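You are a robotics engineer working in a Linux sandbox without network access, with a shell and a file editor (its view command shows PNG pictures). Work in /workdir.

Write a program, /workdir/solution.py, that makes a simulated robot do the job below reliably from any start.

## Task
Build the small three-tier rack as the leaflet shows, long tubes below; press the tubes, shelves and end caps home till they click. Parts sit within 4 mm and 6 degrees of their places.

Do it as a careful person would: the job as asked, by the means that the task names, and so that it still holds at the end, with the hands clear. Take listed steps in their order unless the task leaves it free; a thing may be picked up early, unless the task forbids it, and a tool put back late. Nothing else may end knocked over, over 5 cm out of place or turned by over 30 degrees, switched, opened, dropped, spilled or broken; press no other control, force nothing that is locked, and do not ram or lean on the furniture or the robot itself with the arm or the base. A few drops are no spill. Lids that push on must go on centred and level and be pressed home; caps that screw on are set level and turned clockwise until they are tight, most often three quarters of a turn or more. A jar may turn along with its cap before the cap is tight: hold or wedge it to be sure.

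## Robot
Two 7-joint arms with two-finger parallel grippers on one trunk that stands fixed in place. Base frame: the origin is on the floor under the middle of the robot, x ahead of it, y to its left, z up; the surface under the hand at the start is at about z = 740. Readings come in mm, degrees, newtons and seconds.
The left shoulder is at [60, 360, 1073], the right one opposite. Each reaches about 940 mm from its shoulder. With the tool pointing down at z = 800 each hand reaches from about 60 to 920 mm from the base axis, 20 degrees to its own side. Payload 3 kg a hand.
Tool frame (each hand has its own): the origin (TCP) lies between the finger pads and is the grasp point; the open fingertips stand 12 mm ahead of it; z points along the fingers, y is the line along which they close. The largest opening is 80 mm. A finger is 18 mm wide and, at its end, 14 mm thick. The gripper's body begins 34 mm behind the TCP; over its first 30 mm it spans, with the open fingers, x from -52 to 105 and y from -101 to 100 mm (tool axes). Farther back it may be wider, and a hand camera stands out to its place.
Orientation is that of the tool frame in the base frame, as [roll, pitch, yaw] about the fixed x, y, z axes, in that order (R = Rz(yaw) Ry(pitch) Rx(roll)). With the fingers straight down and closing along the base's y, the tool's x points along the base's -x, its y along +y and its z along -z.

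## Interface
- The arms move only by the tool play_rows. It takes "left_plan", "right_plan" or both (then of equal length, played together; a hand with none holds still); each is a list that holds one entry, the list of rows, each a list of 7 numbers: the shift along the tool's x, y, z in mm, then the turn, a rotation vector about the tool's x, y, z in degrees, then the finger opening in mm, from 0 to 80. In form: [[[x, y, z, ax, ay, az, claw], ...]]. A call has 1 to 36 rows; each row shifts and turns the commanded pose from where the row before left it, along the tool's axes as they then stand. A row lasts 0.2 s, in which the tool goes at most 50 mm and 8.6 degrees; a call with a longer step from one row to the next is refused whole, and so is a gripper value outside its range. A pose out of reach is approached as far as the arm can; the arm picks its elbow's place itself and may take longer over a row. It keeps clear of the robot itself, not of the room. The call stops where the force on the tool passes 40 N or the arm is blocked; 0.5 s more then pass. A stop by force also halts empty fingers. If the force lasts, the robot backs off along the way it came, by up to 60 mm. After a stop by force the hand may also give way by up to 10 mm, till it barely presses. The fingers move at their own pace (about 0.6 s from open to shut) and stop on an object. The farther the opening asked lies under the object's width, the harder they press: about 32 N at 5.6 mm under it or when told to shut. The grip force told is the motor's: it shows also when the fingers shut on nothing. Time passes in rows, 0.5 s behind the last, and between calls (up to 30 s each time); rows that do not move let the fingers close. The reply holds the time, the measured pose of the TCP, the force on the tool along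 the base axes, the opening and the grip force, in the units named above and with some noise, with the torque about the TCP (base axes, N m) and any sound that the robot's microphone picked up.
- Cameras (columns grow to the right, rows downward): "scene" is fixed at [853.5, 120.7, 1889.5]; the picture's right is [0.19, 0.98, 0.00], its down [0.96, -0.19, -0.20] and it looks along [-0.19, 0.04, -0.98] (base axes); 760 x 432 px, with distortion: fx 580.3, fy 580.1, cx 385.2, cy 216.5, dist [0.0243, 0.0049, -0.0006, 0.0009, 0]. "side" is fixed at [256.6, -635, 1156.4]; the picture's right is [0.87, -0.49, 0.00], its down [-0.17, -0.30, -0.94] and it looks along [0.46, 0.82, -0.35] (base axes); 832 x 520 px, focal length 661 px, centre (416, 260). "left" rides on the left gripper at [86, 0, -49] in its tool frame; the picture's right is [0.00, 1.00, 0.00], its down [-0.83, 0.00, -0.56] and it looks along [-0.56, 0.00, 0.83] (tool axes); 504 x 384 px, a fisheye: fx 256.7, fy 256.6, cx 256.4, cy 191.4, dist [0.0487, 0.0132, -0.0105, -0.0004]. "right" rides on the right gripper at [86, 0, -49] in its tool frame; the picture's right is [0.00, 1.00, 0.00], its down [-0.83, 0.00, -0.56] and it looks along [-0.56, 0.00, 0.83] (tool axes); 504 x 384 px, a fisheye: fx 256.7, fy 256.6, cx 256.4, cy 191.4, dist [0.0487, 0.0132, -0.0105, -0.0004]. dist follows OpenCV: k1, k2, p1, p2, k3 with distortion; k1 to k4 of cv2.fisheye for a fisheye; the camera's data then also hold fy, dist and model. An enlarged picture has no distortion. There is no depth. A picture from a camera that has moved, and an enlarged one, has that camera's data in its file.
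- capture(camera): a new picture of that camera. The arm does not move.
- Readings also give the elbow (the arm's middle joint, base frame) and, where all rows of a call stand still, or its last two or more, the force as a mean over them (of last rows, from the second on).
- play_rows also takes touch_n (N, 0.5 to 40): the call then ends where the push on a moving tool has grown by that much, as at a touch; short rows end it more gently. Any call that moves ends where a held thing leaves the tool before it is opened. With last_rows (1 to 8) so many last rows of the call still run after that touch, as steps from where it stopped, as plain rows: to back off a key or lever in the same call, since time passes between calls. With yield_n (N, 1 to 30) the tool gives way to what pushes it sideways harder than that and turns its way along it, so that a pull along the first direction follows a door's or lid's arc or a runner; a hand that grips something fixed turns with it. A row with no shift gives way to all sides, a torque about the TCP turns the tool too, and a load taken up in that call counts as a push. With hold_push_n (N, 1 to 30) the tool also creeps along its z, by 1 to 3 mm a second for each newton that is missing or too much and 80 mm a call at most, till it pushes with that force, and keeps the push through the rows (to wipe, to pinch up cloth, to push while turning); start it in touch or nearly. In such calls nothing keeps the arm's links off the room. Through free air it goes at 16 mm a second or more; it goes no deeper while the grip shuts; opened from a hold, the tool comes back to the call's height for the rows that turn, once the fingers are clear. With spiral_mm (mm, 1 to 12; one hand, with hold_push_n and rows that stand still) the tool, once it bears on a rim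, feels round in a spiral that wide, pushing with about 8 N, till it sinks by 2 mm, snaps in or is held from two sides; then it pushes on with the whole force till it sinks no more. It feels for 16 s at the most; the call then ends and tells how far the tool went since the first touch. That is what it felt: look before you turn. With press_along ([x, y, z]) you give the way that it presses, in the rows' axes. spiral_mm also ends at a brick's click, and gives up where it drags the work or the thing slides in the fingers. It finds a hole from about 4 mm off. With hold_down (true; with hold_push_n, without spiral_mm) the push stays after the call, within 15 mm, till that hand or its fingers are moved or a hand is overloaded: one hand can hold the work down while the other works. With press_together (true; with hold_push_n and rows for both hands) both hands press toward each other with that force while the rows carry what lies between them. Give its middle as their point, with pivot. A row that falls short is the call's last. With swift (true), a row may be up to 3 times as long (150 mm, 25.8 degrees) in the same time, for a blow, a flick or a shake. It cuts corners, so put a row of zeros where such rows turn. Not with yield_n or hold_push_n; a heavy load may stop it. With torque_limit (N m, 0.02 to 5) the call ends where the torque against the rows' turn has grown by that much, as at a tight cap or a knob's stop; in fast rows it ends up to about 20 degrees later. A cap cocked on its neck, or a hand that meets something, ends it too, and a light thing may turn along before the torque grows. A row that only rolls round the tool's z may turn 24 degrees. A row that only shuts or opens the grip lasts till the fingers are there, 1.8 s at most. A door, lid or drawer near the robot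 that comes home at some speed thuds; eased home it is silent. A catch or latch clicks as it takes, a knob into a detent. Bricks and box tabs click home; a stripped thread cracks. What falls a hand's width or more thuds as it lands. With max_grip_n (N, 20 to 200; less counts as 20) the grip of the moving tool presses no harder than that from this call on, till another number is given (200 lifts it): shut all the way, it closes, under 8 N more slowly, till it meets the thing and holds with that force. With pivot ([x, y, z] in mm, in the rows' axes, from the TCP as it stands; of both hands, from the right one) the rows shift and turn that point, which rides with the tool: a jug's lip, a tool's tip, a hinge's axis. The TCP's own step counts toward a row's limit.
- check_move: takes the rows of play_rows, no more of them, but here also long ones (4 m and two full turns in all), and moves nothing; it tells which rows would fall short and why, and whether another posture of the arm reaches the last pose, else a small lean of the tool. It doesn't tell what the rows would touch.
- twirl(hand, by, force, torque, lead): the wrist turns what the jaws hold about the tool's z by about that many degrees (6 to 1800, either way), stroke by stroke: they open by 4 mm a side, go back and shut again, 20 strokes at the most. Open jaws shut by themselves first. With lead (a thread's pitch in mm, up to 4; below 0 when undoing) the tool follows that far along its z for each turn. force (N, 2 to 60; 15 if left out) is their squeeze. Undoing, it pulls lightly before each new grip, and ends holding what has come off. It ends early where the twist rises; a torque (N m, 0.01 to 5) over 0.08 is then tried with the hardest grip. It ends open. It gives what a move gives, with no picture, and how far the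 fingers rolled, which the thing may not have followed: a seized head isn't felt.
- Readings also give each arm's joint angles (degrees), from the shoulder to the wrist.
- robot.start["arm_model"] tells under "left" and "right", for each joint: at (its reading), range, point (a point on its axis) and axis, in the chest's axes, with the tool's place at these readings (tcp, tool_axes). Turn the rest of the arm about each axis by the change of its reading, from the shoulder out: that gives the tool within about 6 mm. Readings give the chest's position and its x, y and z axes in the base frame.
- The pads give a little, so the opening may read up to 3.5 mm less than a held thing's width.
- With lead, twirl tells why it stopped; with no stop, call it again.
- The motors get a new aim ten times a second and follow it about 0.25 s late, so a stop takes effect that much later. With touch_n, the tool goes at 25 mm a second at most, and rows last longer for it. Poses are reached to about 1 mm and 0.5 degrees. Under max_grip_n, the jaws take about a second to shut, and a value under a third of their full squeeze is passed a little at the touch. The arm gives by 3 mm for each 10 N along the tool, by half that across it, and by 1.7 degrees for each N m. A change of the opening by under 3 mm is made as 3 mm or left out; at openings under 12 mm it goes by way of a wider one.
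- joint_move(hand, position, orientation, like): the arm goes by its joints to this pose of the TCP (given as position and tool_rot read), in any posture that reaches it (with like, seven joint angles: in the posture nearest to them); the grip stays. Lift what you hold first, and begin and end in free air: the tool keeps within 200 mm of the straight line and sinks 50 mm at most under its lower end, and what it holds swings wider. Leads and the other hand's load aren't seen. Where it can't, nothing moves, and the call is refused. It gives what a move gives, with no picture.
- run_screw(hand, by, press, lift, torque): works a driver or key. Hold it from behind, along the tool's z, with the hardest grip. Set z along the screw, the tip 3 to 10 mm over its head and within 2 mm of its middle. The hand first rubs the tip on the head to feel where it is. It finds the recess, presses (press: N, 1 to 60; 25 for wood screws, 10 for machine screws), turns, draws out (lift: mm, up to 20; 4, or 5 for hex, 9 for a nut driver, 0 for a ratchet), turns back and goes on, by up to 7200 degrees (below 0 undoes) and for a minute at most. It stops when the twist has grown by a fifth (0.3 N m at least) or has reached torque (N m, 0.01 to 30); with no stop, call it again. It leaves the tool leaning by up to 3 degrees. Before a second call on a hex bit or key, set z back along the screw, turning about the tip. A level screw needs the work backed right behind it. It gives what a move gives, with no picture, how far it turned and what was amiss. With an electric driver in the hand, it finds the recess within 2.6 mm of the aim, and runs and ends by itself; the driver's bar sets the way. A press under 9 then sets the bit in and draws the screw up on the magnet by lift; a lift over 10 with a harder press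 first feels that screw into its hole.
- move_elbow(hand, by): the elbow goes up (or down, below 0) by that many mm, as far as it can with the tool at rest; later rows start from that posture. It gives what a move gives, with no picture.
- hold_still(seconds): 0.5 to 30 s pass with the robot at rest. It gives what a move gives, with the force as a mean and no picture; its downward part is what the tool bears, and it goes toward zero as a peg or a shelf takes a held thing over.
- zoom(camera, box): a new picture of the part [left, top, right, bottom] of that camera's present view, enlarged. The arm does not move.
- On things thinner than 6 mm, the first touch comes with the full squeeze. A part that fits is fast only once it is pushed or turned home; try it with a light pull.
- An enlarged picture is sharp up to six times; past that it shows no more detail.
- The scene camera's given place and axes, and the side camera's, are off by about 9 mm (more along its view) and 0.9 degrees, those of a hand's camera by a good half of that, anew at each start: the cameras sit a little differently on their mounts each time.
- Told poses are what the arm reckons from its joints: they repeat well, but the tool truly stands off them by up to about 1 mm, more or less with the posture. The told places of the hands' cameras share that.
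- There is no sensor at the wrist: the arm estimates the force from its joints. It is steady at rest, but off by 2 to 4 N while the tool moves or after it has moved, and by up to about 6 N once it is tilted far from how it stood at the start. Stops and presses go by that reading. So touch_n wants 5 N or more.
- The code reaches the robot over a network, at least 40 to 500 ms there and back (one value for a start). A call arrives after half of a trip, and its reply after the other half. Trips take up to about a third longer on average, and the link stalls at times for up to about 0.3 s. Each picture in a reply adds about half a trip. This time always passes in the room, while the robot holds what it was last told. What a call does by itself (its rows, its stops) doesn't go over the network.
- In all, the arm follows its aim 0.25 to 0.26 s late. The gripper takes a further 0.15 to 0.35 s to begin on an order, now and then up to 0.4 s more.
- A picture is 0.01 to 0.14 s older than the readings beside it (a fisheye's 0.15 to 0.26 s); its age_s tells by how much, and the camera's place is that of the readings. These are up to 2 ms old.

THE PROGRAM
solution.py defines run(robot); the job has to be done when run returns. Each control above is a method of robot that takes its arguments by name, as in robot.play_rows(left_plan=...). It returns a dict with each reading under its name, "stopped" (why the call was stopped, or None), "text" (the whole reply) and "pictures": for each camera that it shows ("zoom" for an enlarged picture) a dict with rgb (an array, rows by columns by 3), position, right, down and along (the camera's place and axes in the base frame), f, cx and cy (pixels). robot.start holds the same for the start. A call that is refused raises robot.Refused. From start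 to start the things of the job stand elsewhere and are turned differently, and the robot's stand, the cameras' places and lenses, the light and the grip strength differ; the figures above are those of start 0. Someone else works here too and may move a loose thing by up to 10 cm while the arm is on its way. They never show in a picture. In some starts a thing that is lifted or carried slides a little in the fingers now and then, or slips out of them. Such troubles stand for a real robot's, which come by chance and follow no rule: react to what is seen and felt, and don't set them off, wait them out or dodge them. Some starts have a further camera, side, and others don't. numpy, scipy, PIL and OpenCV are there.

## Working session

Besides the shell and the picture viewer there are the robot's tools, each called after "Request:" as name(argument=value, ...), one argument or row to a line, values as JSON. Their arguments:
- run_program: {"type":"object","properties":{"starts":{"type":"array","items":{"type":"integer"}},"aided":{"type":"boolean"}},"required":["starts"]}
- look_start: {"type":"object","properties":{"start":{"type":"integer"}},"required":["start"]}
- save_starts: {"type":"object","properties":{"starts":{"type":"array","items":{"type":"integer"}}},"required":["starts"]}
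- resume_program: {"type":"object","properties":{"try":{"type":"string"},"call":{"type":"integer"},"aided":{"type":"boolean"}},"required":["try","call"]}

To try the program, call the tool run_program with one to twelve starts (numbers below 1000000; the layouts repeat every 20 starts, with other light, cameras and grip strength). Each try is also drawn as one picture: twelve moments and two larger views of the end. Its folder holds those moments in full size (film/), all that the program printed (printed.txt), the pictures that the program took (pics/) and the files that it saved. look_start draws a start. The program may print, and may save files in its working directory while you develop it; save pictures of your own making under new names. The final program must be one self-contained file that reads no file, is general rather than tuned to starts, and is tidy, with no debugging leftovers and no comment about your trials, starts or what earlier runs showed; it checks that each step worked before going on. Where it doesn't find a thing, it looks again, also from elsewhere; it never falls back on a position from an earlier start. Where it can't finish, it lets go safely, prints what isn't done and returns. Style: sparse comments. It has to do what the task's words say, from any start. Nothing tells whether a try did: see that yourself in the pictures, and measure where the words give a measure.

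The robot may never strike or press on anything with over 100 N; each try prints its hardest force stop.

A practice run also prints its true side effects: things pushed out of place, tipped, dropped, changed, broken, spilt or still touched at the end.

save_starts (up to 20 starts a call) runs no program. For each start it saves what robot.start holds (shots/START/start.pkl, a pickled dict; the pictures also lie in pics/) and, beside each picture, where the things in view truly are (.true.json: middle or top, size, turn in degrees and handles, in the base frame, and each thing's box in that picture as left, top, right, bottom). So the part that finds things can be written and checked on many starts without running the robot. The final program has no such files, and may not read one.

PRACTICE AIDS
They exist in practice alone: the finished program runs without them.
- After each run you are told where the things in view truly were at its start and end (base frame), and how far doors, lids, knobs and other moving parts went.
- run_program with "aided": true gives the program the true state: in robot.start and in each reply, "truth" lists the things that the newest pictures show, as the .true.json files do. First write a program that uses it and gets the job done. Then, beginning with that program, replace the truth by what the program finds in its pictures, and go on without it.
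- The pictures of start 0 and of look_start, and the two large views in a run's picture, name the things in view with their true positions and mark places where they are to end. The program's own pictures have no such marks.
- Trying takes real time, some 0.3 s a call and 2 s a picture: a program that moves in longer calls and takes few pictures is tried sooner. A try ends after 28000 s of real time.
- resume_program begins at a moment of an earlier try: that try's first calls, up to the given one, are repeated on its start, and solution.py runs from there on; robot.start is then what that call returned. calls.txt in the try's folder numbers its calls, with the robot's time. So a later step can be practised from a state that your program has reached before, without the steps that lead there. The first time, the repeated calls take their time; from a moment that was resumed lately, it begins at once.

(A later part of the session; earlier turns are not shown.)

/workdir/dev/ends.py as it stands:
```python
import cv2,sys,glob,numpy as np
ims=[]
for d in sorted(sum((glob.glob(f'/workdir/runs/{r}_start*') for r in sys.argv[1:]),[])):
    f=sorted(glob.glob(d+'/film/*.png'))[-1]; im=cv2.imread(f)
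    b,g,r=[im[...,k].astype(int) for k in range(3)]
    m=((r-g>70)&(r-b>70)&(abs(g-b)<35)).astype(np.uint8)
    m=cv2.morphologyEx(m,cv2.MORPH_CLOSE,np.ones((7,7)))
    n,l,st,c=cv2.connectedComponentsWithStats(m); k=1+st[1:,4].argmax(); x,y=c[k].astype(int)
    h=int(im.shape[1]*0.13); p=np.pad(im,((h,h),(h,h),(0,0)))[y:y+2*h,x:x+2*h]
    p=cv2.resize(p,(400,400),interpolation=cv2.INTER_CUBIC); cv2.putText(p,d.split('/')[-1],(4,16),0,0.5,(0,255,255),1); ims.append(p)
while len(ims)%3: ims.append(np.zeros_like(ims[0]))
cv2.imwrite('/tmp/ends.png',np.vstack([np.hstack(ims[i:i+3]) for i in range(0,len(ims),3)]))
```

View /tmp/ends.png

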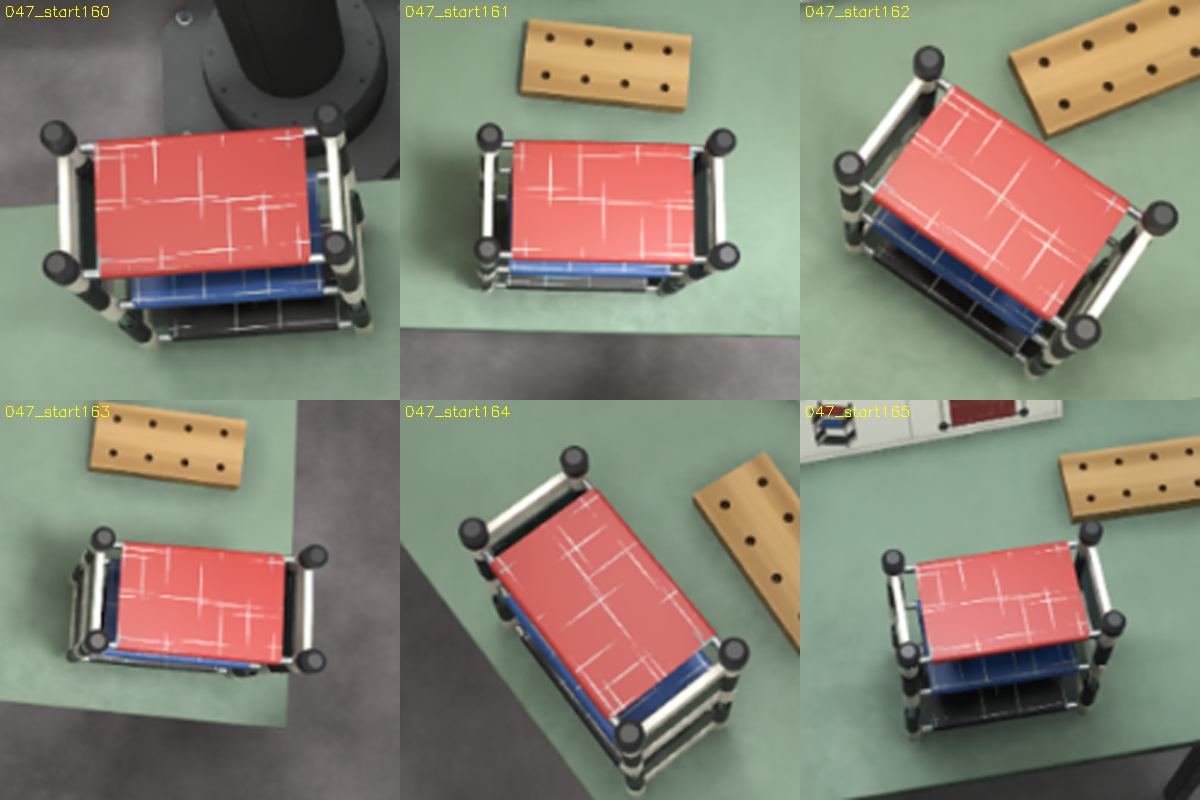

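Request:
run_program(
  starts=[166,167,168,169,170,171],
)

```text
start 166: the program ran to its end; ended at 820 s after 412 calls; force stops 0; side effects: none; picture: runs/048_start166/film.png
truly, at the start (base frame, mm): black rack shelf middle [740.0, 322.0, 759.0], turned -80.0 degrees; stiff side panel middle [564.0, 40.0, 766.0], turned 158.0 degrees; stiff side panel middle [579.0, -170.0, 766.0], turned 78.0 degrees; stiff side panel middle [679.0, 43.0, 766.0], turned 170.0 degrees; stiff side panel middle [478.0, -76.0, 766.0], turned 1.0 degrees; long rack tube middle [789.0, 24.0, 807.0], turned -90.0 degrees; long rack tube middle [789.0, -24.0, 807.0], turned -90.0 degrees; long rack tube middle [789.0, -72.0, 807.0], turned -90.0 degrees; long rack tube middle [789.0, -120.0, 807.0], turned -90.0 degrees; blue rack shelf middle [748.0, 606.0, 759.0], turned 169.0 degrees; short rack tube middle [741.0, 23.0, 790.0], turned -90.0 degrees; short rack tube middle [741.0, -25.0, 790.0], turned -90.0 degrees; short rack tube middle [741.0, -73.0, 790.0], turned -90.0 degrees; short rack tube middle [741.0, -121.0, 790.0], turned -90.0 degrees; red rack shelf middle [541.0, 536.0, 759.0], turned -91.0 degrees; end cap middle [507.0, 262.0, 750.0], turned -94.0 degrees
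truly, at the end (base frame, mm): black rack shelf middle [543.0, -1.0, 759.0], turned 91.0 degrees; stiff side panel middle [541.0, 105.0, 939.0], turned -89.0 degrees; stiff side panel middle [546.0, -107.0, 804.0], turned 91.0 degrees; stiff side panel middle [545.0, -105.0, 939.0], turned -88.0 degrees; stiff side panel middle [541.0, 105.0, 804.0], turned 92.0 degrees; long rack tube middle [489.0, 103.0, 827.0], turned -89.0 degrees; long rack tube middle [494.0, -107.0, 827.0], turned -92.0 degrees; long rack tube middle [598.0, -104.0, 827.0], turned -98.0 degrees; long rack tube middle [593.0, 105.0, 827.0], turned -99.0 degrees; blue rack shelf middle [543.0, -1.0, 894.0], turned 91.0 degrees; short rack tube middle [593.0, 106.0, 944.0], turned -57.0 degrees; short rack tube middle [494.0, -107.0, 944.0], turned -89.0 degrees; short rack tube middle [489.0, 103.0, 944.0], turned -89.0 degrees; short rack tube middle [598.0, -104.0, 944.0], turned -99.0 degrees; red rack shelf middle [543.0, -1.0, 994.0], turned -89.0 degrees; end cap middle [593.0, 106.0, 1018.0], turned -83.0 degrees
The rack is built.

start 167: the program ran to its end; ended at 1070 s after 440 calls; force stops 0; side effects: none; picture: runs/048_start167/film.png
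truly, at the start (base frame, mm): black rack shelf middle [607.0, 149.0, 759.0], turned -90.0 degrees; stiff side panel middle [428.0, -15.0, 766.0], turned 95.0 degrees; stiff side panel middle [483.0, -170.0, 766.0], turned 64.0 degrees; stiff side panel middle [517.0, -314.0, 766.0], turned -86.0 degrees; stiff side panel middle [377.0, -297.0, 766.0], turned 120.0 degrees; long rack tube middle [664.0, -105.0, 807.0], turned -102.0 degrees; long rack tube middle [654.0, -152.0, 807.0], turned -102.0 degrees; long rack tube middle [644.0, -199.0, 807.0], turned -102.0 degrees; long rack tube middle [634.0, -246.0, 807.0], turned -102.0 degrees; blue rack shelf middle [582.0, 404.0, 759.0], turned -13.0 degrees; short rack tube middle [617.0, -95.0, 790.0], turned -102.0 degrees; short rack tube middle [607.0, -142.0, 790.0], turned -102.0 degrees; short rack tube middle [597.0, -189.0, 790.0], turned -102.0 degrees; short rack tube middle [587.0, -236.0, 790.0], turned -102.0 degrees; red rack shelf middle [376.0, 475.0, 759.0], turned 89.0 degrees; end cap middle [416.0, 272.0, 750.0], turned -6.0 degrees
truly, at the end (base frame, mm): black rack shelf middle [473.0, 34.0, 759.0], turned -135.0 degrees; stiff side panel middle [547.0, 108.0, 804.0], turned 45.0 degrees; stiff side panel middle [398.0, -40.0, 939.0], turned 45.0 degrees; stiff side panel middle [398.0, -40.0, 804.0], turned -136.0 degrees; stiff side panel middle [546.0, 109.0, 939.0], turned 45.0 degrees; long rack tube middle [584.0, 72.0, 827.0], turned -106.0 degrees; long rack tube middle [510.0, 145.0, 827.0], turned -76.0 degrees; long rack tube middle [435.0, -77.0, 827.0], turned -97.0 degrees; long rack tube middle [362.0, -3.0, 827.0], turned -95.0 degrees; blue rack shelf middle [473.0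, 34.0, 894.0], turned -135.0 degrees; short rack tube middle [584.0, 72.0, 944.0], turned -105.0 degrees; short rack tube middle [510.0, 145.0, 944.0], turned -64.0 degrees; short rack tube middle [435.0, -77.0, 944.0], turned -105.0 degrees; short rack tube middle [362.0, -3.0, 944.0], turned -45.0 degrees; red rack shelf middle [473.0, 34.0, 994.0], turned 45.0 degrees; end cap middle [510.0, 145.0, 1018.0], turned -21.0 degrees
The rack is built.

start 168: the program ran to its end; ended at 810 s after 420 calls; force stops 0; side effects: none; picture: runs/048_start168/film.png
truly, at the start (base frame, mm): black rack shelf middle [760.0, 138.0, 759.0], turned -97.0 degrees; stiff side panel middle [504.0, -229.0, 766.0], turned -13.0 degrees; stiff side panel middle [633.0, -305.0, 766.0], turned 109.0 degrees; stiff side panel middle [682.0, -61.0, 766.0], turned 179.0 degrees; stiff side panel middle [518.0, -84.0, 766.0], turned -176.0 degrees; long rack tube middle [835.0, -92.0, 807.0], turned -82.0 degrees; long rack tube middle [842.0, -140.0, 807.0], turned -82.0 degrees; long rack tube middle [848.0, -187.0, 807.0], turned -82.0 degrees; long rack tube middle [855.0, -235.0, 807.0], turned -82.0 degrees; blue rack shelf middle [763.0, 460.0, 759.0], turned -112.0 degrees; short rack tube middle [788.0, -99.0, 790.0], turned -82.0 degrees; short rack tube middle [794.0, -146.0, 790.0], turned -82.0 degrees; short rack tube middle [801.0, -194.0, 790.0], turned -82.0 degrees; short rack tube middle [807.0, -241.0, 790.0], turned -82.0 degrees; red rack shelf middle [543.0, 474.0, 759.0], turned -86.0 degrees; end cap middle [545.0, 311.0, 750.0], turned 164.0 degrees
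truly, at the end (base frame, mm): black rack shelf middle [560.0, -19.0, 759.0], turned -91.0 degrees; stiff side panel middle [558.0, -124.0, 804.0], turned -92.0 degrees; stiff side panel middle [558.0, -125.0, 939.0], turned 89.0 degrees; stiff side panel middle [563.0, 87.0, 804.0], turned -91.0 degrees; stiff side panel middle [562.0, 87.0, 939.0], turned -91.0 degrees; long rack tube middle [506.0, -123.0, 827.0], turned -70.0 degrees; long rack tube middle [610.0, -125.0, 827.0], turned -110.0 degrees; long rack tube middle [510.0, 87.0, 827.0], turned -91.0 degrees; long rack tube middle [614.0, 85.0, 827.0], turned -90.0 degrees; blue rack shelf middle [560.0, -19.0, 894.0], turned -91.0 degrees; short rack tube middle [506.0, -123.0, 944.0], turned -81.0 degrees; short rack tube middle [610.0, -125.0, 944.0], turned -121.0 degrees; short rack tube middle [510.0, 87.0, 944.0], turned -91.0 degrees; short rack tube middle [614.0, 85.0, 944.0], turned -102.0 degrees; red rack shelf middle [560.0, -19.0, 994.0], turned -91.0 degrees; end cap middle [615.0, 85.0, 1018.0], turned 153.0 degrees
The rack is built.

start 169: the program ran to its end; ended at 836 s after 429 calls; force stops 0; side effects: none; picture: runs/048_start169/film.png
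truly, at the start (base frame, mm): black rack shelf middle [718.0, 189.0, 759.0], turned 59.0 degrees; stiff side panel middle [667.0, -140.0, 766.0], turned 179.0 degrees; stiff side panel middle [527.0, -12.0, 766.0], turned -84.0 degrees; stiff side panel middle [530.0, -222.0, 766.0], turned -76.0 degrees; stiff side panel middle [556.0, -141.0, 766.0], turned -116.0 degrees; long rack tube middle [832.0, -36.0, 807.0], turned -113.0 degrees; long rack tube middle [814.0, -80.0, 807.0], turned -113.0 degrees; long rack tube middle [795.0, -124.0, 807.0], turned -113.0 degrees; long rack tube middle [777.0, -168.0, 807.0], turned -113.0 degrees; blue rack shelf middle [886.0, 532.0, 759.0], turned 179.0 degrees; short rack tube middle [788.0, -17.0, 790.0], turned -113.0 degrees; short rack tube middle [770.0, -61.0, 790.0], turned -113.0 degrees; short rack tube middle [751.0, -106.0, 790.0], turned -113.0 degrees; short rack tube middle [732.0, -150.0, 790.0], turned -113.0 degrees; red rack shelf middle [541.0, 520.0, 759.0], turned 85.0 degrees; end cap middle [707.0, 408.0, 750.0], turned -3.0 degrees
truly, at the end (base frame, mm): black rack shelf middle [522.0, 32.0, 759.0], turned 90.0 degrees; stiff side panel middle [522.0, -73.0, 804.0], turned 90.0 degrees; stiff side panel middle [523.0, 137.0, 804.0], turned -90.0 degrees; stiff side panel middle [521.0, -73.0, 939.0], turned -90.0 degrees; stiff side panel middle [524.0, 137.0, 939.0], turned -90.0 degrees; long rack tube middle [470.0, -73.0, 827.0], turned -99.0 degrees; long rack tube middle [574.0, -74.0, 827.0], turned -110.0 degrees; long rack tube middle [471.0, 137.0, 827.0], turned -80.0 degrees; long rack tube middle [575.0, 136.0, 827.0], turned -92.0 degrees; blue rack shelf middle [522.0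, 32.0, 894.0], turned 90.0 degrees; short rack tube middle [470.0, -73.0, 944.0], turned -120.0 degrees; short rack tube middle [574.0, -74.0, 944.0], turned -110.0 degrees; short rack tube middle [575.0, 136.0, 944.0], turned -121.0 degrees; short rack tube middle [471.0, 137.0, 944.0], turned -80.0 degrees; red rack shelf middle [522.0, 32.0, 994.0], turned 90.0 degrees; end cap middle [575.0, 136.0, 1018.0], turned -14.0 degrees
The rack is built.

start 170: the program ran to its end; ended at 1139 s after 480 calls; force stops 0; side effects: none; picture: runs/048_start170/film.png
truly, at the start (base frame, mm): black rack shelf middle [703.0, 200.0, 759.0], turned 102.0 degrees; stiff side panel middle [523.0, -32.0, 766.0], turned -108.0 degrees; stiff side panel middle [591.0, -98.0, 766.0], turned -94.0 degrees; stiff side panel middle [530.0, 38.0, 766.0], turned 77.0 degrees; stiff side panel middle [530.0, -157.0, 766.0], turned 94.0 degrees; long rack tube middle [783.0, -48.0, 807.0], turned -103.0 degrees; long rack tube middle [773.0, -95.0, 807.0], turned -103.0 degrees; long rack tube middle [762.0, -141.0, 807.0], turned -103.0 degrees; long rack tube middle [751.0, -188.0, 807.0], turned -103.0 degrees; blue rack shelf middle [770.0, 510.0, 759.0], turned -94.0 degrees; short rack tube middle [736.0, -37.0, 790.0], turned -103.0 degrees; short rack tube middle [726.0, -84.0, 790.0], turned -103.0 degrees; short rack tube middle [715.0, -131.0, 790.0], turned -103.0 degrees; short rack tube middle [704.0, -177.0, 790.0], turned -103.0 degrees; red rack shelf middle [545.0, 500.0, 759.0], turned -97.0 degrees; end cap middle [580.0, 218.0, 750.0], turned -136.0 degrees
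truly, at the end (base frame, mm): black rack shelf middle [524.0, -30.0, 759.0], turned 89.0 degrees; stiff side panel middle [525.0, 75.0, 804.0], turned -91.0 degrees; stiff side panel middle [523.0, -135.0, 939.0], turned -90.0 degrees; stiff side panel middle [524.0, 75.0, 939.0], turned 90.0 degrees; stiff side panel middle [523.0, -135.0, 804.0], turned 90.0 degrees; long rack tube middle [471.0, -135.0, 827.0], turned -98.0 degrees; long rack tube middle [575.0, -136.0, 827.0], turned -122.0 degrees; long rack tube middle [577.0, 74.0, 827.0], turned -107.0 degrees; long rack tube middle [473.0, 75.0, 827.0], turned -79.0 degrees; blue rack shelf middle [524.0, -30.0, 894.0], turned -90.0 degrees; short rack tube middle [473.0, 75.0, 944.0], turned -79.0 degrees; short rack tube middle [577.0, 74.0, 944.0], turned -100.0 degrees; short rack tube middle [575.0, -136.0, 944.0], turned -150.0 degrees; short rack tube middle [471.0, -135.0, 944.0], turned -90.0 degrees; red rack shelf middle [524.0, -30.0, 994.0], turned -91.0 degrees; end cap middle [471.0, -135.0, 1018.0], turned 174.0 degrees
Trouble: the end cap isn't where it was
The rack is built.

start 171: the program ran to its end; ended at 1196 s after 643 calls; force stops 0; side effects: none; picture: runs/048_start171/film.png
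truly, at the start (base frame, mm): black rack shelf middle [610.0, 182.0, 759.0], turned -90.0 degrees; stiff side panel middle [728.0, 117.0, 766.0], turned 23.0 degrees; stiff side panel middle [746.0, -53.0, 766.0], turned -13.0 degrees; stiff side panel middle [434.0, -167.0, 766.0], turned 55.0 degrees; stiff side panel middle [434.0, -52.0, 766.0], turned 79.0 degrees; long rack tube middle [590.0, -61.0, 807.0], turned -92.0 degrees; long rack tube middle [588.0, -109.0, 807.0], turned -92.0 degrees; long rack tube middle [586.0, -157.0, 807.0], turned -92.0 degrees; long rack tube middle [584.0, -205.0, 807.0], turned -92.0 degrees; blue rack shelf middle [696.0, 442.0, 759.0], turned -82.0 degrees; short rack tube middle [542.0, -59.0, 790.0], turned -92.0 degrees; short rack tube middle [540.0, -107.0, 790.0], turned -92.0 degrees; short rack tube middle [538.0, -155.0, 790.0], turned -92.0 degrees; short rack tube middle [536.0, -203.0, 790.0], turned -92.0 degrees; red rack shelf middle [535.0, 475.0, 759.0], turned 94.0 degrees; end cap middle [440.0, 259.0, 750.0], turned -54.0 degrees
truly, at the end (base frame, mm): black rack shelf middle [549.0, 85.0, 759.0], turned -178.0 degrees; stiff side panel middle [653.0, 89.0, 804.0], turned 2.0 degrees; stiff side panel middle [444.0, 81.0, 804.0], turned 2.0 degrees; stiff side panel middle [655.0, 90.0, 939.0], turned 2.0 degrees; stiff side panel middle [444.0, 82.0, 939.0], turned -178.0 degrees; long rack tube middle [652.0, 141.0, 827.0], turned -108.0 degrees; long rack tube middle [656.0, 37.0, 827.0], turned -108.0 degrees; long rack tube middle [442.0, 133.0, 827.0], turned -140.0 degrees; long rack tube middle [446.0, 29.0, 827.0], turned -147.0 degrees; blue rack shelf middle [549.0, 85.0, 894.0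], turned -178.0 degrees; short rack tube middle [442.0, 133.0, 944.0], turned 34.0 degrees; short rack tube middle [652.0, 141.0, 944.0], turned -59.0 degrees; short rack tube middle [656.0, 37.0, 944.0], turned -170.0 degrees; short rack tube middle [446.0, 29.0, 944.0], turned -117.0 degrees; red rack shelf middle [549.0, 85.0, 994.0], turned 2.0 degrees; end cap middle [652.0, 141.0, 1018.0], turned -21.0 degrees
Trouble: the black shelf isn't where it was
Trouble: the side panel left the fingers
Trouble: the side panel left the fingers
Trouble: the end cap left the fingers
The rack is built.
```

```bash
cd /workdir; python3 dev/ends.py 048
```

```text
(no output)
```

View /tmp/ends.png

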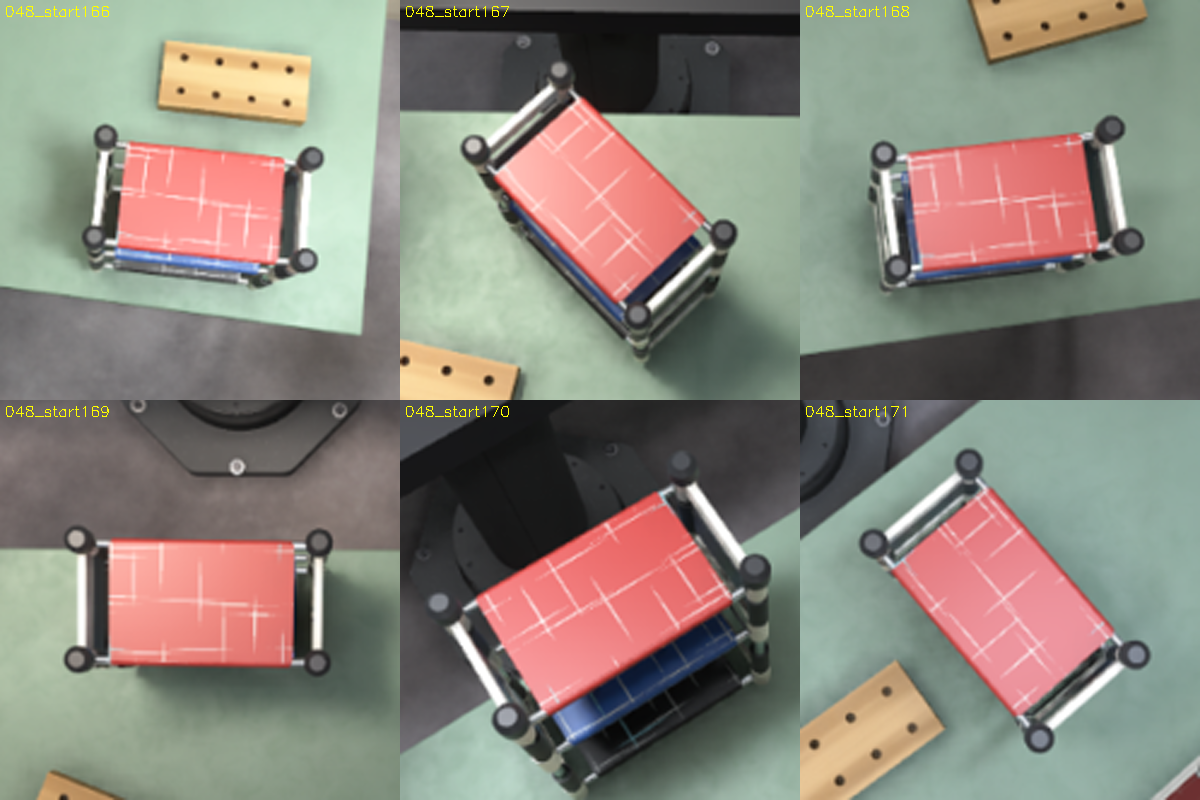

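Request:
run_program(
  starts=[172,173,174,175,176,177,178,179],
)

```text
start 172: the program ran to its end; ended at 807 s after 414 calls; force stops 1, the hardest at 40 N; side effects: none; picture: runs/049_start172/film.png
truly, at the start (base frame, mm): black rack shelf middle [627.0, 321.0, 759.0], turned 92.0 degrees; stiff side panel middle [674.0, -145.0, 766.0], turned 94.0 degrees; stiff side panel middle [442.0, -122.0, 766.0], turned -80.0 degrees; stiff side panel middle [582.0, -49.0, 766.0], turned 21.0 degrees; stiff side panel middle [594.0, 121.0, 766.0], turned -175.0 degrees; long rack tube middle [754.0, 116.0, 807.0], turned -93.0 degrees; long rack tube middle [751.0, 68.0, 807.0], turned -93.0 degrees; long rack tube middle [749.0, 21.0, 807.0], turned -93.0 degrees; long rack tube middle [747.0, -27.0, 807.0], turned -93.0 degrees; blue rack shelf middle [684.0, 610.0, 759.0], turned -107.0 degrees; short rack tube middle [706.0, 119.0, 790.0], turned -93.0 degrees; short rack tube middle [704.0, 71.0, 790.0], turned -93.0 degrees; short rack tube middle [701.0, 23.0, 790.0], turned -93.0 degrees; short rack tube middle [699.0, -25.0, 790.0], turned -93.0 degrees; red rack shelf middle [475.0, 579.0, 759.0], turned -103.0 degrees; end cap middle [432.0, 414.0, 750.0], turned -169.0 degrees
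truly, at the end (base frame, mm): black rack shelf middle [454.0, -20.0, 759.0], turned 90.0 degrees; stiff side panel middle [453.0, -125.0, 804.0], turned 90.0 degrees; stiff side panel middle [455.0, 86.0, 804.0], turned -90.0 degrees; stiff side panel middle [453.0, -125.0, 939.0], turned 90.0 degrees; stiff side panel middle [455.0, 86.0, 939.0], turned -90.0 degrees; long rack tube middle [507.0, 85.0, 827.0], turned -171.0 degrees; long rack tube middle [403.0, 86.0, 827.0], turned 179.0 degrees; long rack tube middle [401.0, -124.0, 827.0], turned -90.0 degrees; long rack tube middle [505.0, -125.0, 827.0], turned -111.0 degrees; blue rack shelf middle [454.0, -20.0, 894.0], turned 90.0 degrees; short rack tube middle [401.0, -124.0, 944.0], turned -120.0 degrees; short rack tube middle [505.0, -125.0, 944.0], turned -90.0 degrees; short rack tube middle [506.0, 85.0, 944.0], turned -70.0 degrees; short rack tube middle [402.0, 86.0, 944.0], turned -91.0 degrees; red rack shelf middle [454.0, -20.0, 994.0], turned 90.0 degrees; end cap middle [402.0, 85.0, 1018.0], turned 161.0 degrees
The rack is built.

start 173: the program ran to its end; ended at 1116 s after 603 calls; force stops 0; side effects: none; picture: runs/049_start173/film.png
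truly, at the start (base frame, mm): black rack shelf middle [666.0, 203.0, 759.0], turned -100.0 degrees; stiff side panel middle [519.0, 10.0, 766.0], turned 179.0 degrees; stiff side panel middle [420.0, -131.0, 766.0], turned 153.0 degrees; stiff side panel middle [533.0, -92.0, 766.0], turned 85.0 degrees; stiff side panel middle [432.0, -279.0, 766.0], turned 65.0 degrees; long rack tube middle [707.0, -82.0, 807.0], turned -88.0 degrees; long rack tube middle [709.0, -130.0, 807.0], turned -88.0 degrees; long rack tube middle [711.0, -178.0, 807.0], turned -88.0 degrees; long rack tube middle [712.0, -226.0, 807.0], turned -88.0 degrees; blue rack shelf middle [735.0, 476.0, 759.0], turned 161.0 degrees; short rack tube middle [659.0, -84.0, 790.0], turned -88.0 degrees; short rack tube middle [661.0, -132.0, 790.0], turned -88.0 degrees; short rack tube middle [663.0, -180.0, 790.0], turned -88.0 degrees; short rack tube middle [664.0, -228.0, 790.0], turned -88.0 degrees; red rack shelf middle [456.0, 476.0, 759.0], turned -102.0 degrees; end cap middle [532.0, 171.0, 750.0], turned -34.0 degrees
truly, at the end (base frame, mm): black rack shelf middle [489.0, -56.0, 759.0], turned -91.0 degrees; stiff side panel middle [490.0, 48.0, 939.0], turned -91.0 degrees; stiff side panel middle [491.0, 49.0, 804.0], turned -91.0 degrees; stiff side panel middle [488.0, -161.0, 939.0], turned 89.0 degrees; stiff side panel middle [488.0, -161.0, 804.0], turned 89.0 degrees; long rack tube middle [542.0, 48.0, 827.0], turned -102.0 degrees; long rack tube middle [438.0, 49.0, 827.0], turned -102.0 degrees; long rack tube middle [540.0, -162.0, 827.0], turned -121.0 degrees; long rack tube middle [436.0, -161.0, 827.0], turned -80.0 degrees; blue rack shelf middle [489.0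, -56.0, 894.0], turned 89.0 degrees; short rack tube middle [438.0, 49.0, 944.0], turned -81.0 degrees; short rack tube middle [540.0, -162.0, 944.0], turned -111.0 degrees; short rack tube middle [436.0, -161.0, 944.0], turned -71.0 degrees; short rack tube middle [542.0, 48.0, 944.0], turned -101.0 degrees; red rack shelf middle [489.0, -56.0, 994.0], turned 90.0 degrees; end cap middle [542.0, 48.0, 1018.0], turned -14.0 degrees
Trouble: the blue shelf isn't where it was
Trouble: the end cap isn't where it was
Trouble: the fingers met something over the end cap
Trouble: the fingers met something over the end cap
Trouble: the fingers met something over the end cap
Trouble: the fingers met something over the end cap
Stopped: too many troubles. Not fitted: end cap, end cap

start 174: the program ran to its end; ended at 872 s after 429 calls; force stops 0; side effects: none; picture: runs/049_start174/film.png
truly, at the start (base frame, mm): black rack shelf middle [690.0, 272.0, 759.0], turned 87.0 degrees; stiff side panel middle [428.0, 31.0, 766.0], turned -31.0 degrees; stiff side panel middle [583.0, -6.0, 766.0], turned -153.0 degrees; stiff side panel middle [479.0, -139.0, 766.0], turned 86.0 degrees; stiff side panel middle [499.0, -219.0, 766.0], turned -118.0 degrees; long rack tube middle [750.0, 45.0, 807.0], turned -93.0 degrees; long rack tube middle [748.0, -3.0, 807.0], turned -93.0 degrees; long rack tube middle [746.0, -51.0, 807.0], turned -93.0 degrees; long rack tube middle [744.0, -99.0, 807.0], turned -93.0 degrees; blue rack shelf middle [652.0, 539.0, 759.0], turned -72.0 degrees; short rack tube middle [702.0, 47.0, 790.0], turned -93.0 degrees; short rack tube middle [700.0, -1.0, 790.0], turned -93.0 degrees; short rack tube middle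 [698.0, -49.0, 790.0], turned -93.0 degrees; short rack tube middle [696.0, -97.0, 790.0], turned -93.0 degrees; red rack shelf middle [453.0, 509.0, 759.0], turned -96.0 degrees; end cap middle [362.0, 300.0, 750.0], turned 141.0 degrees
truly, at the end (base frame, mm): black rack shelf middle [510.0, -1.0, 759.0], turned 91.0 degrees; stiff side panel middle [511.0, -106.0, 939.0], turned -90.0 degrees; stiff side panel middle [510.0, 104.0, 939.0], turned -89.0 degrees; stiff side panel middle [509.0, 104.0, 804.0], turned -89.0 degrees; stiff side panel middle [511.0, -106.0, 804.0], turned -89.0 degrees; long rack tube middle [561.0, 105.0, 827.0], turned -172.0 degrees; long rack tube middle [457.0, 104.0, 827.0], turned -100.0 degrees; long rack tube middle [459.0, -106.0, 827.0], turned -110.0 degrees; long rack tube middle [563.0, -105.0, 827.0], turned -110.0 degrees; blue rack shelf middle [510.0, -1.0, 894.0], turned -89.0 degrees; short rack tube middle [459.0, -106.0, 944.0], turned -100.0 degrees; short rack tube middle [563.0, -105.0, 944.0], turned -111.0 degrees; short rack tube middle [561.0, 105.0, 944.0], turned -89.0 degrees; short rack tube middle [457.0, 104.0, 944.0], turned -71.0 degrees; red rack shelf middle [510.0, -1.0, 994.0], turned -89.0 degrees; end cap middle [457.0, 103.0, 1018.0], turned 152.0 degrees
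The rack is built.

start 175: the program ran to its end; ended at 1305 s after 608 calls; force stops 1, the hardest at 40 N; side effects: none; picture: runs/049_start175/film.png
truly, at the start (base frame, mm): black rack shelf middle [526.0, 177.0, 759.0], turned 100.0 degrees; stiff side panel middle [329.0, -155.0, 766.0], turned -180.0 degrees; stiff side panel middle [407.0, -19.0, 766.0], turned 126.0 degrees; stiff side panel middle [448.0, -143.0, 766.0], turned 114.0 degrees; stiff side panel middle [511.0, -23.0, 766.0], turned -5.0 degrees; long rack tube middle [709.0, -143.0, 807.0], turned -111.0 degrees; long rack tube middle [692.0, -188.0, 807.0], turned -111.0 degrees; long rack tube middle [675.0, -232.0, 807.0], turned -111.0 degrees; long rack tube middle [658.0, -277.0, 807.0], turned -111.0 degrees; blue rack shelf middle [723.0, 464.0, 759.0], turned 89.0 degrees; short rack tube middle [665.0, -126.0, 790.0], turned -111.0 degrees; short rack tube middle [647.0, -170.0, 790.0], turned -111.0 degrees; short rack tube middle [630.0, -215.0, 790.0], turned -111.0 degrees; short rack tube middle [613.0, -260.0, 790.0], turned -111.0 degrees; red rack shelf middle [428.0, 462.0, 759.0], turned -92.0 degrees; end cap middle [394.0, 270.0, 750.0], turned -19.0 degrees
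truly, at the end (base frame, mm): black rack shelf middle [508.0, 13.0, 759.0], turned 75.0 degrees; stiff side panel middle [535.0, 113.0, 804.0], turned -105.0 degrees; stiff side panel middle [480.0, -89.0, 804.0], turned 75.0 degrees; stiff side panel middle [536.0, 114.0, 939.0], turned -105.0 degrees; stiff side panel middle [481.0, -88.0, 939.0], turned 74.0 degrees; long rack tube middle [586.0, 100.0, 827.0], turned -96.0 degrees; long rack tube middle [485.0, 128.0, 827.0], turned -106.0 degrees; long rack tube middle [530.0, -102.0, 827.0], turned -106.0 degrees; long rack tube middle [430.0, -75.0, 827.0], turned -86.0 degrees; blue rack shelf middle [508.0, 13.0, 894.0], turned 75.0 degrees; short rack tube middle [530.0, -102.0, 944.0], turned -145.0 degrees; short rack tube middle [430.0, -75.0, 944.0], turned -85.0 degrees; short rack tube middle [586.0, 100.0, 944.0], turned -125.0 degrees; short rack tube middle [486.0, 128.0, 944.0], turned -84.0 degrees; red rack shelf middle [508.0, 13.0, 994.0], turned -105.0 degrees; end cap middle [430.0, -74.0, 1018.0], turned -25.0 degrees
Trouble: the side panel left the fingers
Trouble: the side panel left the fingers
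Trouble: the end cap left the fingers
The rack is built.

start 176: the program ran to its end; ended at 799 s after 408 calls; force stops 0; side effects: none; picture: runs/049_start176/film.png
truly, at the start (base frame, mm): black rack shelf middle [666.0, 102.0, 759.0], turned -90.0 degrees; stiff side panel middle [513.0, -69.0, 766.0], turned 122.0 degrees; stiff side panel middle [814.0, -278.0, 766.0], turned 177.0 degrees; stiff side panel middle [510.0, -328.0, 766.0], turned -73.0 degrees; stiff side panel middle [530.0, 70.0, 766.0], turned -120.0 degrees; long rack tube middle [668.0, -133.0, 807.0], turned -89.0 degrees; long rack tube middle [668.0, -181.0, 807.0], turned -89.0 degrees; long rack tube middle [669.0, -229.0, 807.0], turned -89.0 degrees; long rack tube middle [669.0, -277.0, 807.0], turned -89.0 degrees; blue rack shelf middle [634.0, 424.0, 759.0], turned -85.0 degrees; short rack tube middle [620.0, -134.0, 790.0], turned -89.0 degrees; short rack tube middle [620.0, -182.0, 790.0], turned -89.0 degrees; short rack tube middle [621.0, -230.0, 790.0], turned -89.0 degrees; short rack tube middle [621.0, -278.0, 790.0], turned -89.0 degrees; red rack shelf middle [462.0, 429.0, 759.0], turned -98.0 degrees; end cap middle [477.0, 221.0, 750.0], turned 141.0 degrees
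truly, at the end (base frame, mm): black rack shelf middle [487.0, 1.0, 759.0], turned -136.0 degrees; stiff side panel middle [412.0, -71.0, 939.0], turned 45.0 degrees; stiff side panel middle [562.0, 75.0, 804.0], turned 44.0 degrees; stiff side panel middle [412.0, -72.0, 804.0], turned -136.0 degrees; stiff side panel middle [563.0, 75.0, 939.0], turned -136.0 degrees; long rack tube middle [599.0, 38.0, 827.0], turned -107.0 degrees; long rack tube middle [526.0, 112.0, 827.0], turned -128.0 degrees; long rack tube middle [449.0, -109.0, 827.0], turned -107.0 degrees; long rack tube middle [376.0, -35.0, 827.0], turned -26.0 degrees; blue rack shelf middle [487.0, 1.0, 894.0], turned -136.0 degrees; short rack tube middle [599.0, 38.0, 944.0], turned -107.0 degrees; short rack tube middle [526.0, 112.0, 944.0], turned -65.0 degrees; short rack tube middle [449.0, -109.0, 944.0], turned -106.0 degrees; short rack tube middle [376.0, -35.0, 944.0], turned -85.0 degrees; red rack shelf middle [487.0, 1.0, 994.0], turned -136.0 degrees; end cap middle [526.0, 112.0, 1018.0], turned 126.0 degrees
The rack is built.

start 177: the program ran to its end; ended at 830 s after 398 calls; force stops 0; side effects: none; picture: runs/049_start177/film.png
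truly, at the start (base frame, mm): black rack shelf middle [723.0, 158.0, 759.0], turned 177.0 degrees; stiff side panel middle [653.0, 30.0, 766.0], turned -111.0 degrees; stiff side panel middle [605.0, -303.0, 766.0], turned -95.0 degrees; stiff side panel middle [535.0, -132.0, 766.0], turned -178.0 degrees; stiff side panel middle [477.0, -228.0, 766.0], turned 172.0 degrees; long rack tube middle [714.0, -84.0, 807.0], turned -79.0 degrees; long rack tube middle [724.0, -131.0, 807.0], turned -79.0 degrees; long rack tube middle [733.0, -178.0, 807.0], turned -79.0 degrees; long rack tube middle [743.0, -225.0, 807.0], turned -79.0 degrees; blue rack shelf middle [758.0, 501.0, 759.0], turned 14.0 degrees; short rack tube middle [667.0, -93.0, 790.0], turned -79.0 degrees; short rack tube middle [677.0, -140.0, 790.0], turned -79.0 degrees; short rack tube middle [686.0, -187.0, 790.0], turned -79.0 degrees; short rack tube middle [695.0, -234.0, 790.0], turned -79.0 degrees; red rack shelf middle [517.0, 443.0, 759.0], turned -75.0 degrees; end cap middle [652.0, 341.0, 750.0], turned -13.0 degrees
truly, at the end (base frame, mm): black rack shelf middle [543.0, 57.0, 759.0], turned -151.0 degrees; stiff side panel middle [634.0, 109.0, 939.0], turned -150.0 degrees; stiff side panel middle [450.0, 6.0, 804.0], turned 29.0 degrees; stiff side panel middle [635.0, 110.0, 804.0], turned -151.0 degrees; stiff side panel middle [451.0, 5.0, 939.0], turned -151.0 degrees; long rack tube middle [609.0, 154.0, 827.0], turned -101.0 degrees; long rack tube middle [660.0, 63.0, 827.0], turned -87.0 degrees; long rack tube middle [426.0, 51.0, 827.0], turned -92.0 degrees; long rack tube middle [477.0, -40.0, 827.0], turned -31.0 degrees; blue rack shelf middle [543.0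, 57.0, 894.0], turned 30.0 degrees; short rack tube middle [608.0, 154.0, 944.0], turned -20.0 degrees; short rack tube middle [660.0, 64.0, 944.0], turned -82.0 degrees; short rack tube middle [426.0, 51.0, 944.0], turned -92.0 degrees; short rack tube middle [477.0, -40.0, 944.0], turned -30.0 degrees; red rack shelf middle [543.0, 57.0, 994.0], turned -150.0 degrees; end cap middle [426.0, 51.0, 1018.0], turned -73.0 degrees
The rack is built.

start 178: the program ran to its end; ended at 834 s after 434 calls; force stops 0; side effects: none; picture: runs/049_start178/film.png
truly, at the start (base frame, mm): black rack shelf middle [689.0, 132.0, 759.0], turned -91.0 degrees; stiff side panel middle [592.0, -170.0, 766.0], turned 6.0 degrees; stiff side panel middle [566.0, -77.0, 766.0], turned 95.0 degrees; stiff side panel middle [460.0, -129.0, 766.0], turned -5.0 degrees; stiff side panel middle [531.0, -268.0, 766.0], turned -13.0 degrees; long rack tube middle [782.0, -89.0, 807.0], turned -70.0 degrees; long rack tube middle [798.0, -134.0, 807.0], turned -70.0 degrees; long rack tube middle [814.0, -179.0, 807.0], turned -70.0 degrees; long rack tube middle [831.0, -224.0, 807.0], turned -70.0 degrees; blue rack shelf middle [791.0, 414.0, 759.0], turned -111.0 degrees; short rack tube middle [737.0, -105.0, 790.0], turned -70.0 degrees; short rack tube middle [753.0, -150.0, 790.0], turned -70.0 degrees; short rack tube middle [769.0, -195.0, 790.0], turned -70.0 degrees; short rack tube middle [785.0, -240.0, 790.0], turned -70.0 degrees; red rack shelf middle [591.0, 430.0, 759.0], turned -87.0 degrees; end cap middle [492.0, 280.0, 750.0], turned 13.0 degrees
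truly, at the end (base frame, mm): black rack shelf middle [542.0, -6.0, 759.0], turned -89.0 degrees; stiff side panel middle [540.0, 98.0, 939.0], turned -89.0 degrees; stiff side panel middle [541.0, 99.0, 804.0], turned 91.0 degrees; stiff side panel middle [543.0, -111.0, 804.0], turned -89.0 degrees; stiff side panel middle [543.0, -110.0, 939.0], turned -90.0 degrees; long rack tube middle [593.0, 100.0, 827.0], turned -100.0 degrees; long rack tube middle [489.0, 99.0, 827.0], turned 11.0 degrees; long rack tube middle [595.0, -110.0, 827.0], turned -21.0 degrees; long rack tube middle [491.0, -111.0, 827.0], turned -49.0 degrees; blue rack shelf middle [542.0, -6.0, 894.0], turned -89.0 degrees; short rack tube middle [491.0, -111.0, 944.0], turned -60.0 degrees; short rack tube middle [595.0, -110.0, 944.0], turned -20.0 degrees; short rack tube middle [488.0, 99.0, 944.0], turned 0.0 degrees; short rack tube middle [592.0, 100.0, 944.0], turned 1.0 degrees; red rack shelf middle [542.0, -6.0, 994.0], turned -89.0 degrees; end cap middle [592.0, 100.0, 1018.0], turned 4.0 degrees
The rack is built.

start 179: the program ran to its end; ended at 1066 s after 467 calls; force stops 0; side effects: none; picture: runs/049_start179/film.png
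truly, at the start (base frame, mm): black rack shelf middle [716.0, 186.0, 759.0], turned -6.0 degrees; stiff side panel middle [584.0, -64.0, 766.0], turned 61.0 degrees; stiff side panel middle [709.0, 53.0, 766.0], turned 77.0 degrees; stiff side panel middle [544.0, -148.0, 766.0], turned -111.0 degrees; stiff side panel middle [628.0, -274.0, 766.0], turned 83.0 degrees; long rack tube middle [830.0, -92.0, 807.0], turned -101.0 degrees; long rack tube middle [821.0, -139.0, 807.0], turned -101.0 degrees; long rack tube middle [812.0, -186.0, 807.0], turned -101.0 degrees; long rack tube middle [803.0, -233.0, 807.0], turned -101.0 degrees; blue rack shelf middle [786.0, 463.0, 759.0], turned 103.0 degrees; short rack tube middle [783.0, -83.0, 790.0], turned -101.0 degrees; short rack tube middle [774.0, -130.0, 790.0], turned -101.0 degrees; short rack tube middle [765.0, -177.0, 790.0], turned -101.0 degrees; short rack tube middle [756.0, -224.0, 790.0], turned -101.0 degrees; red rack shelf middle [613.0, 437.0, 759.0], turned -85.0 degrees; end cap middle [525.0, 230.0, 750.0], turned 10.0 degrees
truly, at the end (base frame, mm): black rack shelf middle [581.0, -34.0, 759.0], turned 74.0 degrees; stiff side panel middle [610.0, 67.0, 804.0], turned 74.0 degrees; stiff side panel middle [609.0, 67.0, 939.0], turned 74.0 degrees; stiff side panel middle [553.0, -134.0, 939.0], turned -106.0 degrees; stiff side panel middle [552.0, -135.0, 804.0], turned 74.0 degrees; long rack tube middle [502.0, -121.0, 827.0], turned -96.0 degrees; long rack tube middle [602.0, -149.0, 827.0], turned -105.0 degrees; long rack tube middle [559.0, 81.0, 827.0], turned -95.0 degrees; long rack tube middle [659.0, 53.0, 827.0], turned -107.0 degrees; blue rack shelf middle [581.0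, -34.0, 894.0], turned 74.0 degrees; short rack tube middle [502.0, -121.0, 944.0], turned -90.0 degrees; short rack tube middle [659.0, 53.0, 944.0], turned -106.0 degrees; short rack tube middle [559.0, 81.0, 944.0], turned -106.0 degrees; short rack tube middle [603.0, -149.0, 944.0], turned -85.0 degrees; red rack shelf middle [581.0, -34.0, 994.0], turned -106.0 degrees; end cap middle [659.0, 53.0, 1018.0], turned 36.0 degrees
Trouble: the black shelf left the fingers
The rack is built.
```

View /workdir/runs/049_start173/film.png

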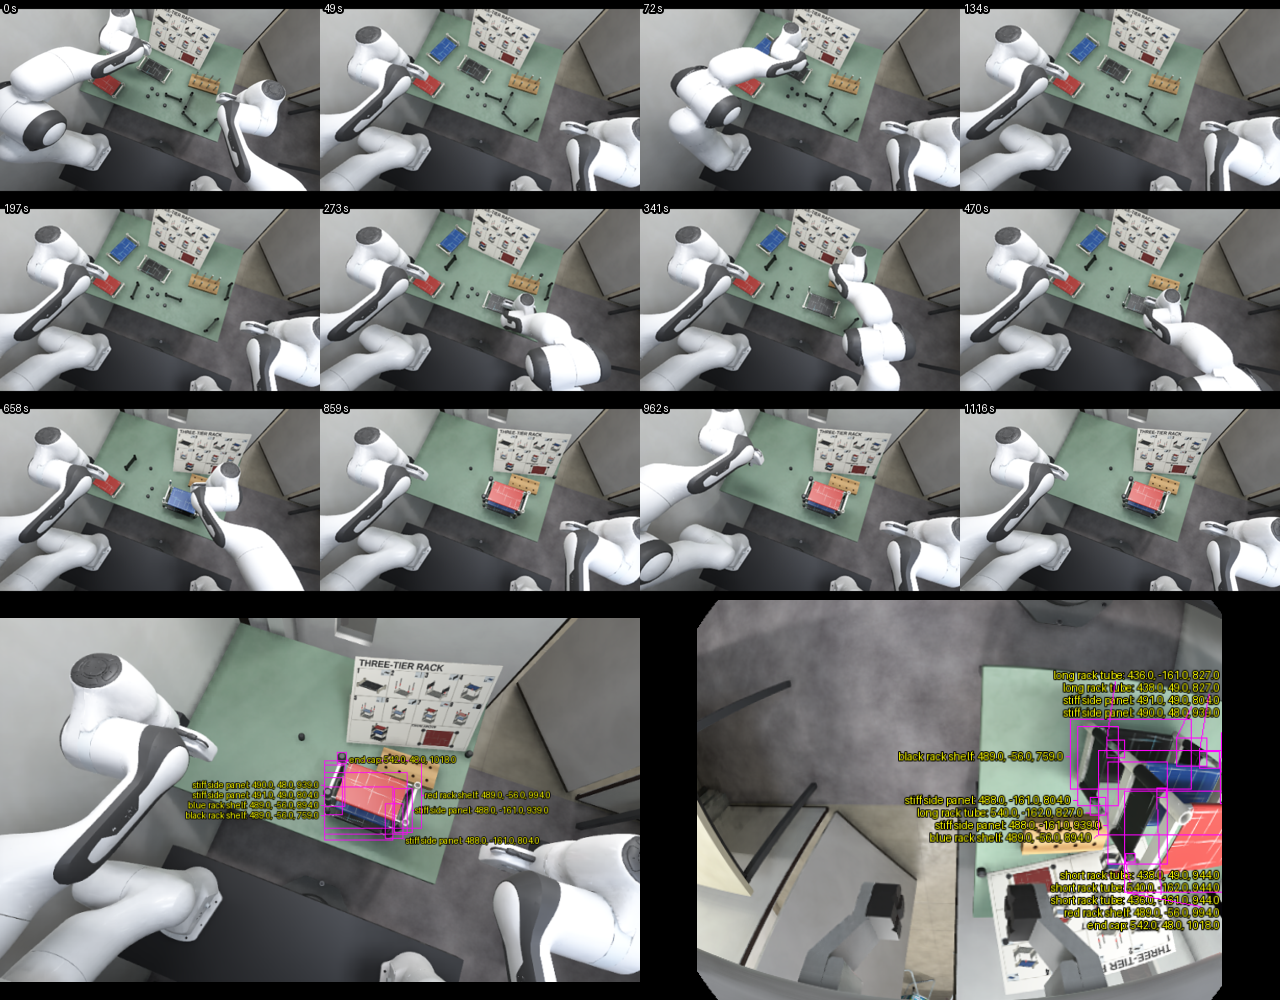

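```bash
cd /workdir; ls runs/049_start173; ls runs/049_start173/pics | grep png | tail -70 | tr '\n' ' '; sed -n '395,603p' runs/049_start173/calls.txt | awk '{printf "%s:%s:%s ", $1,$2,substr($4,1,4)}'
```

```text
calls.txt
film
film.png
pics
printed.txt
solution.py
293_right.png 296_right.png 299_right.png 302_right.png 309_zoom.png 317_zoom.png 319_zoom.png 322_zoom.png 334_zoom.png 343_zoom.png 350_zoom.png 358_zoom.png 363_zoom.png 370_zoom.png 378_zoom.png 385_zoom.png 392_zoom.png 401_zoom.png 408_zoom.png 412_zoom.png 417_zoom.png 424_zoom.png 428_zoom.png 434_zoom.png 442_zoom.png 444_zoom.png 446_zoom.png 456_zoom.png 464_zoom.png 471_zoom.png 478_zoom.png 487_zoom.png 492_right.png 495_right.png 498_right.png 502_right.png 507_left.png 510_left.png 513_left.png 516_left.png 521_zoom.png 525_zoom.png 528_zoom.png 539_right.png 542_right.png 545_right.png 548_right.png 553_left.png 556_left.png 559_left.png 562_left.png 567_zoom.png 578_right.png 581_right.png 584_right.png 587_right.png 593_left.png 596_left.png 599_left.png 603_left.png 608_zoom.png 619_right.png 622_right.png 625_right.png 630_right.png 634_left.png 637_left.png 640_left.png 644_left.png 649_zoom.png 395:783.6:zoom 396:785.8:play 397:785.9:zoom 398:789.4:play 399:789.5:zoom 400:791.5:play 401:792.9:play 402:798.5:play 403:799.3:play 404:800.5:play 405:804.5:play 406:805.7:play 407:809.4:play 408:811.4:play 409:811.5:zoom 410:812.7:play 411:814.5:play 412:816.0:play 413:817.2:play 414:822.0:play 415:823.3:play 416:823.4:zoom 417:826.7:play 418:828.6:play 419:829.7:play 420:831.1:play 421:833.9:play 422:836.1:play 423:836.2:zoom 424:837.5:play 425:839.3:play 426:840.6:play 427:841.8:play 428:846.7:play 429:847.9:play 430:848.0:zoom 431:851.3:play 432:853.5:play 433:854.5:play 434:855.9:play 435:859.0:play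 436:863.6:play 437:865.5:play 438:865.6:zoom 439:866.6:play 440:868.0:play 441:871.1:play 442:872.4:play 443:872.5:capt 444:874.4:play 445:875.6:play 446:875.7:capt 447:878.2:play 448:879.4:play 449:879.5:capt 450:881.4:play 451:882.8:join 452:884.0:play 453:884.2:capt 454:886.9:play 455:888.4:join 456:890.6:play 457:892.5:play 458:892.6:capt 459:894.5:play 460:895.8:play 461:895.9:capt 462:898.6:play 463:899.8:play 464:899.9:capt 465:901.8:play 466:903.1:play 467:903.2:capt 468:913.0:play 469:917.1:play 470:919.1:play 471:919.2:zoom 472:922.1:play 473:923.4:join 474:924.7:play 475:924.8:zoom 476:931.1:play 477:932.3:play 478:932.5:zoom 479:933.8:play 480:935.2:play 481:936.0:play 482:937.3:play 483:938.1:play 484:939.4:play 485:940.2:play 486:941.7:play 487:944.7:play 488:945.9:play 489:946.0:capt 490:947.9:play 491:949.1:play 492:949.2:capt 493:951.7:play 494:953.0:play 495:953.1:capt 496:955.0:play 497:956.2:play 498:956.3:capt 499:959.0:play 500:960.4:play 501:961.6:play 502:961.7:capt 503:963.6:play 504:964.9:play 505:965.0:capt 506:967.3:play 507:968.5:play 508:968.6:capt 509:970.5:play 510:971.7:play 511:971.8:capt 512:980.5:play 513:982.0:join 514:985.8:play 515:987.0:play 516:987.1:zoom 517:988.4:play 518:989.8:play 519:990.6:play 520:991.9:play 521:992.7:play 522:994.3:play 523:995.1:play 524:996.7:play 525:999.7:play 526:1000.9:play 527:1001.0:capt 528:1002.9:play 529:1004.2:play 530:1004.3:capt 531:1006.8:play 532:1008.0:play 533:1008.1:capt 534:1010.1:play 535:1011.4:play 536:1011.5:capt 537:1014.3:play 538:1015.8:join 539:1017.2:play 540:1018.5:play 541:1018.6:capt 542:1020.5:play 543:1021.7:play 544:1021.8:capt 545:1024.3:play 546:1025.5:play 547:1025.6:capt 548:1027.5:play 549:1029.0:join 550:1030.2:play 551:1030.3:capt 552:1038.8:play 553:1040.5:join 554:1044.1:play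 555:1045.3:play 556:1045.4:zoom 557:1046.7:play 558:1048.3:play 559:1049.1:play 560:1050.7:play 561:1051.5:play 562:1053.1:play 563:1054.0:play 564:1055.4:play 565:1058.7:play 566:1059.9:play 567:1060.0:capt 568:1061.9:play 569:1063.1:play 570:1063.2:capt 571:1065.7:play 572:1066.9:play 573:1067.0:capt 574:1068.9:play 575:1070.4:join 576:1071.6:play 577:1071.7:capt 578:1074.4:play 579:1075.8:play 580:1077.0:play 581:1077.2:capt 582:1079.1:play 583:1080.3:play 584:1080.5:capt 585:1082.9:play 586:1084.2:play 587:1084.3:capt 588:1086.2:play 589:1087.8:join 590:1089.0:play 591:1089.1:capt 592:1097.3:play 593:1098.9:join 594:1102.5:play 595:1103.7:play 596:1103.8:zoom 597:1105.0:play 598:1106.5:play 599:1107.3:play 600:1109.0:play 601:1109.8:play 602:1111.6:play 603:1115.7:play 
```

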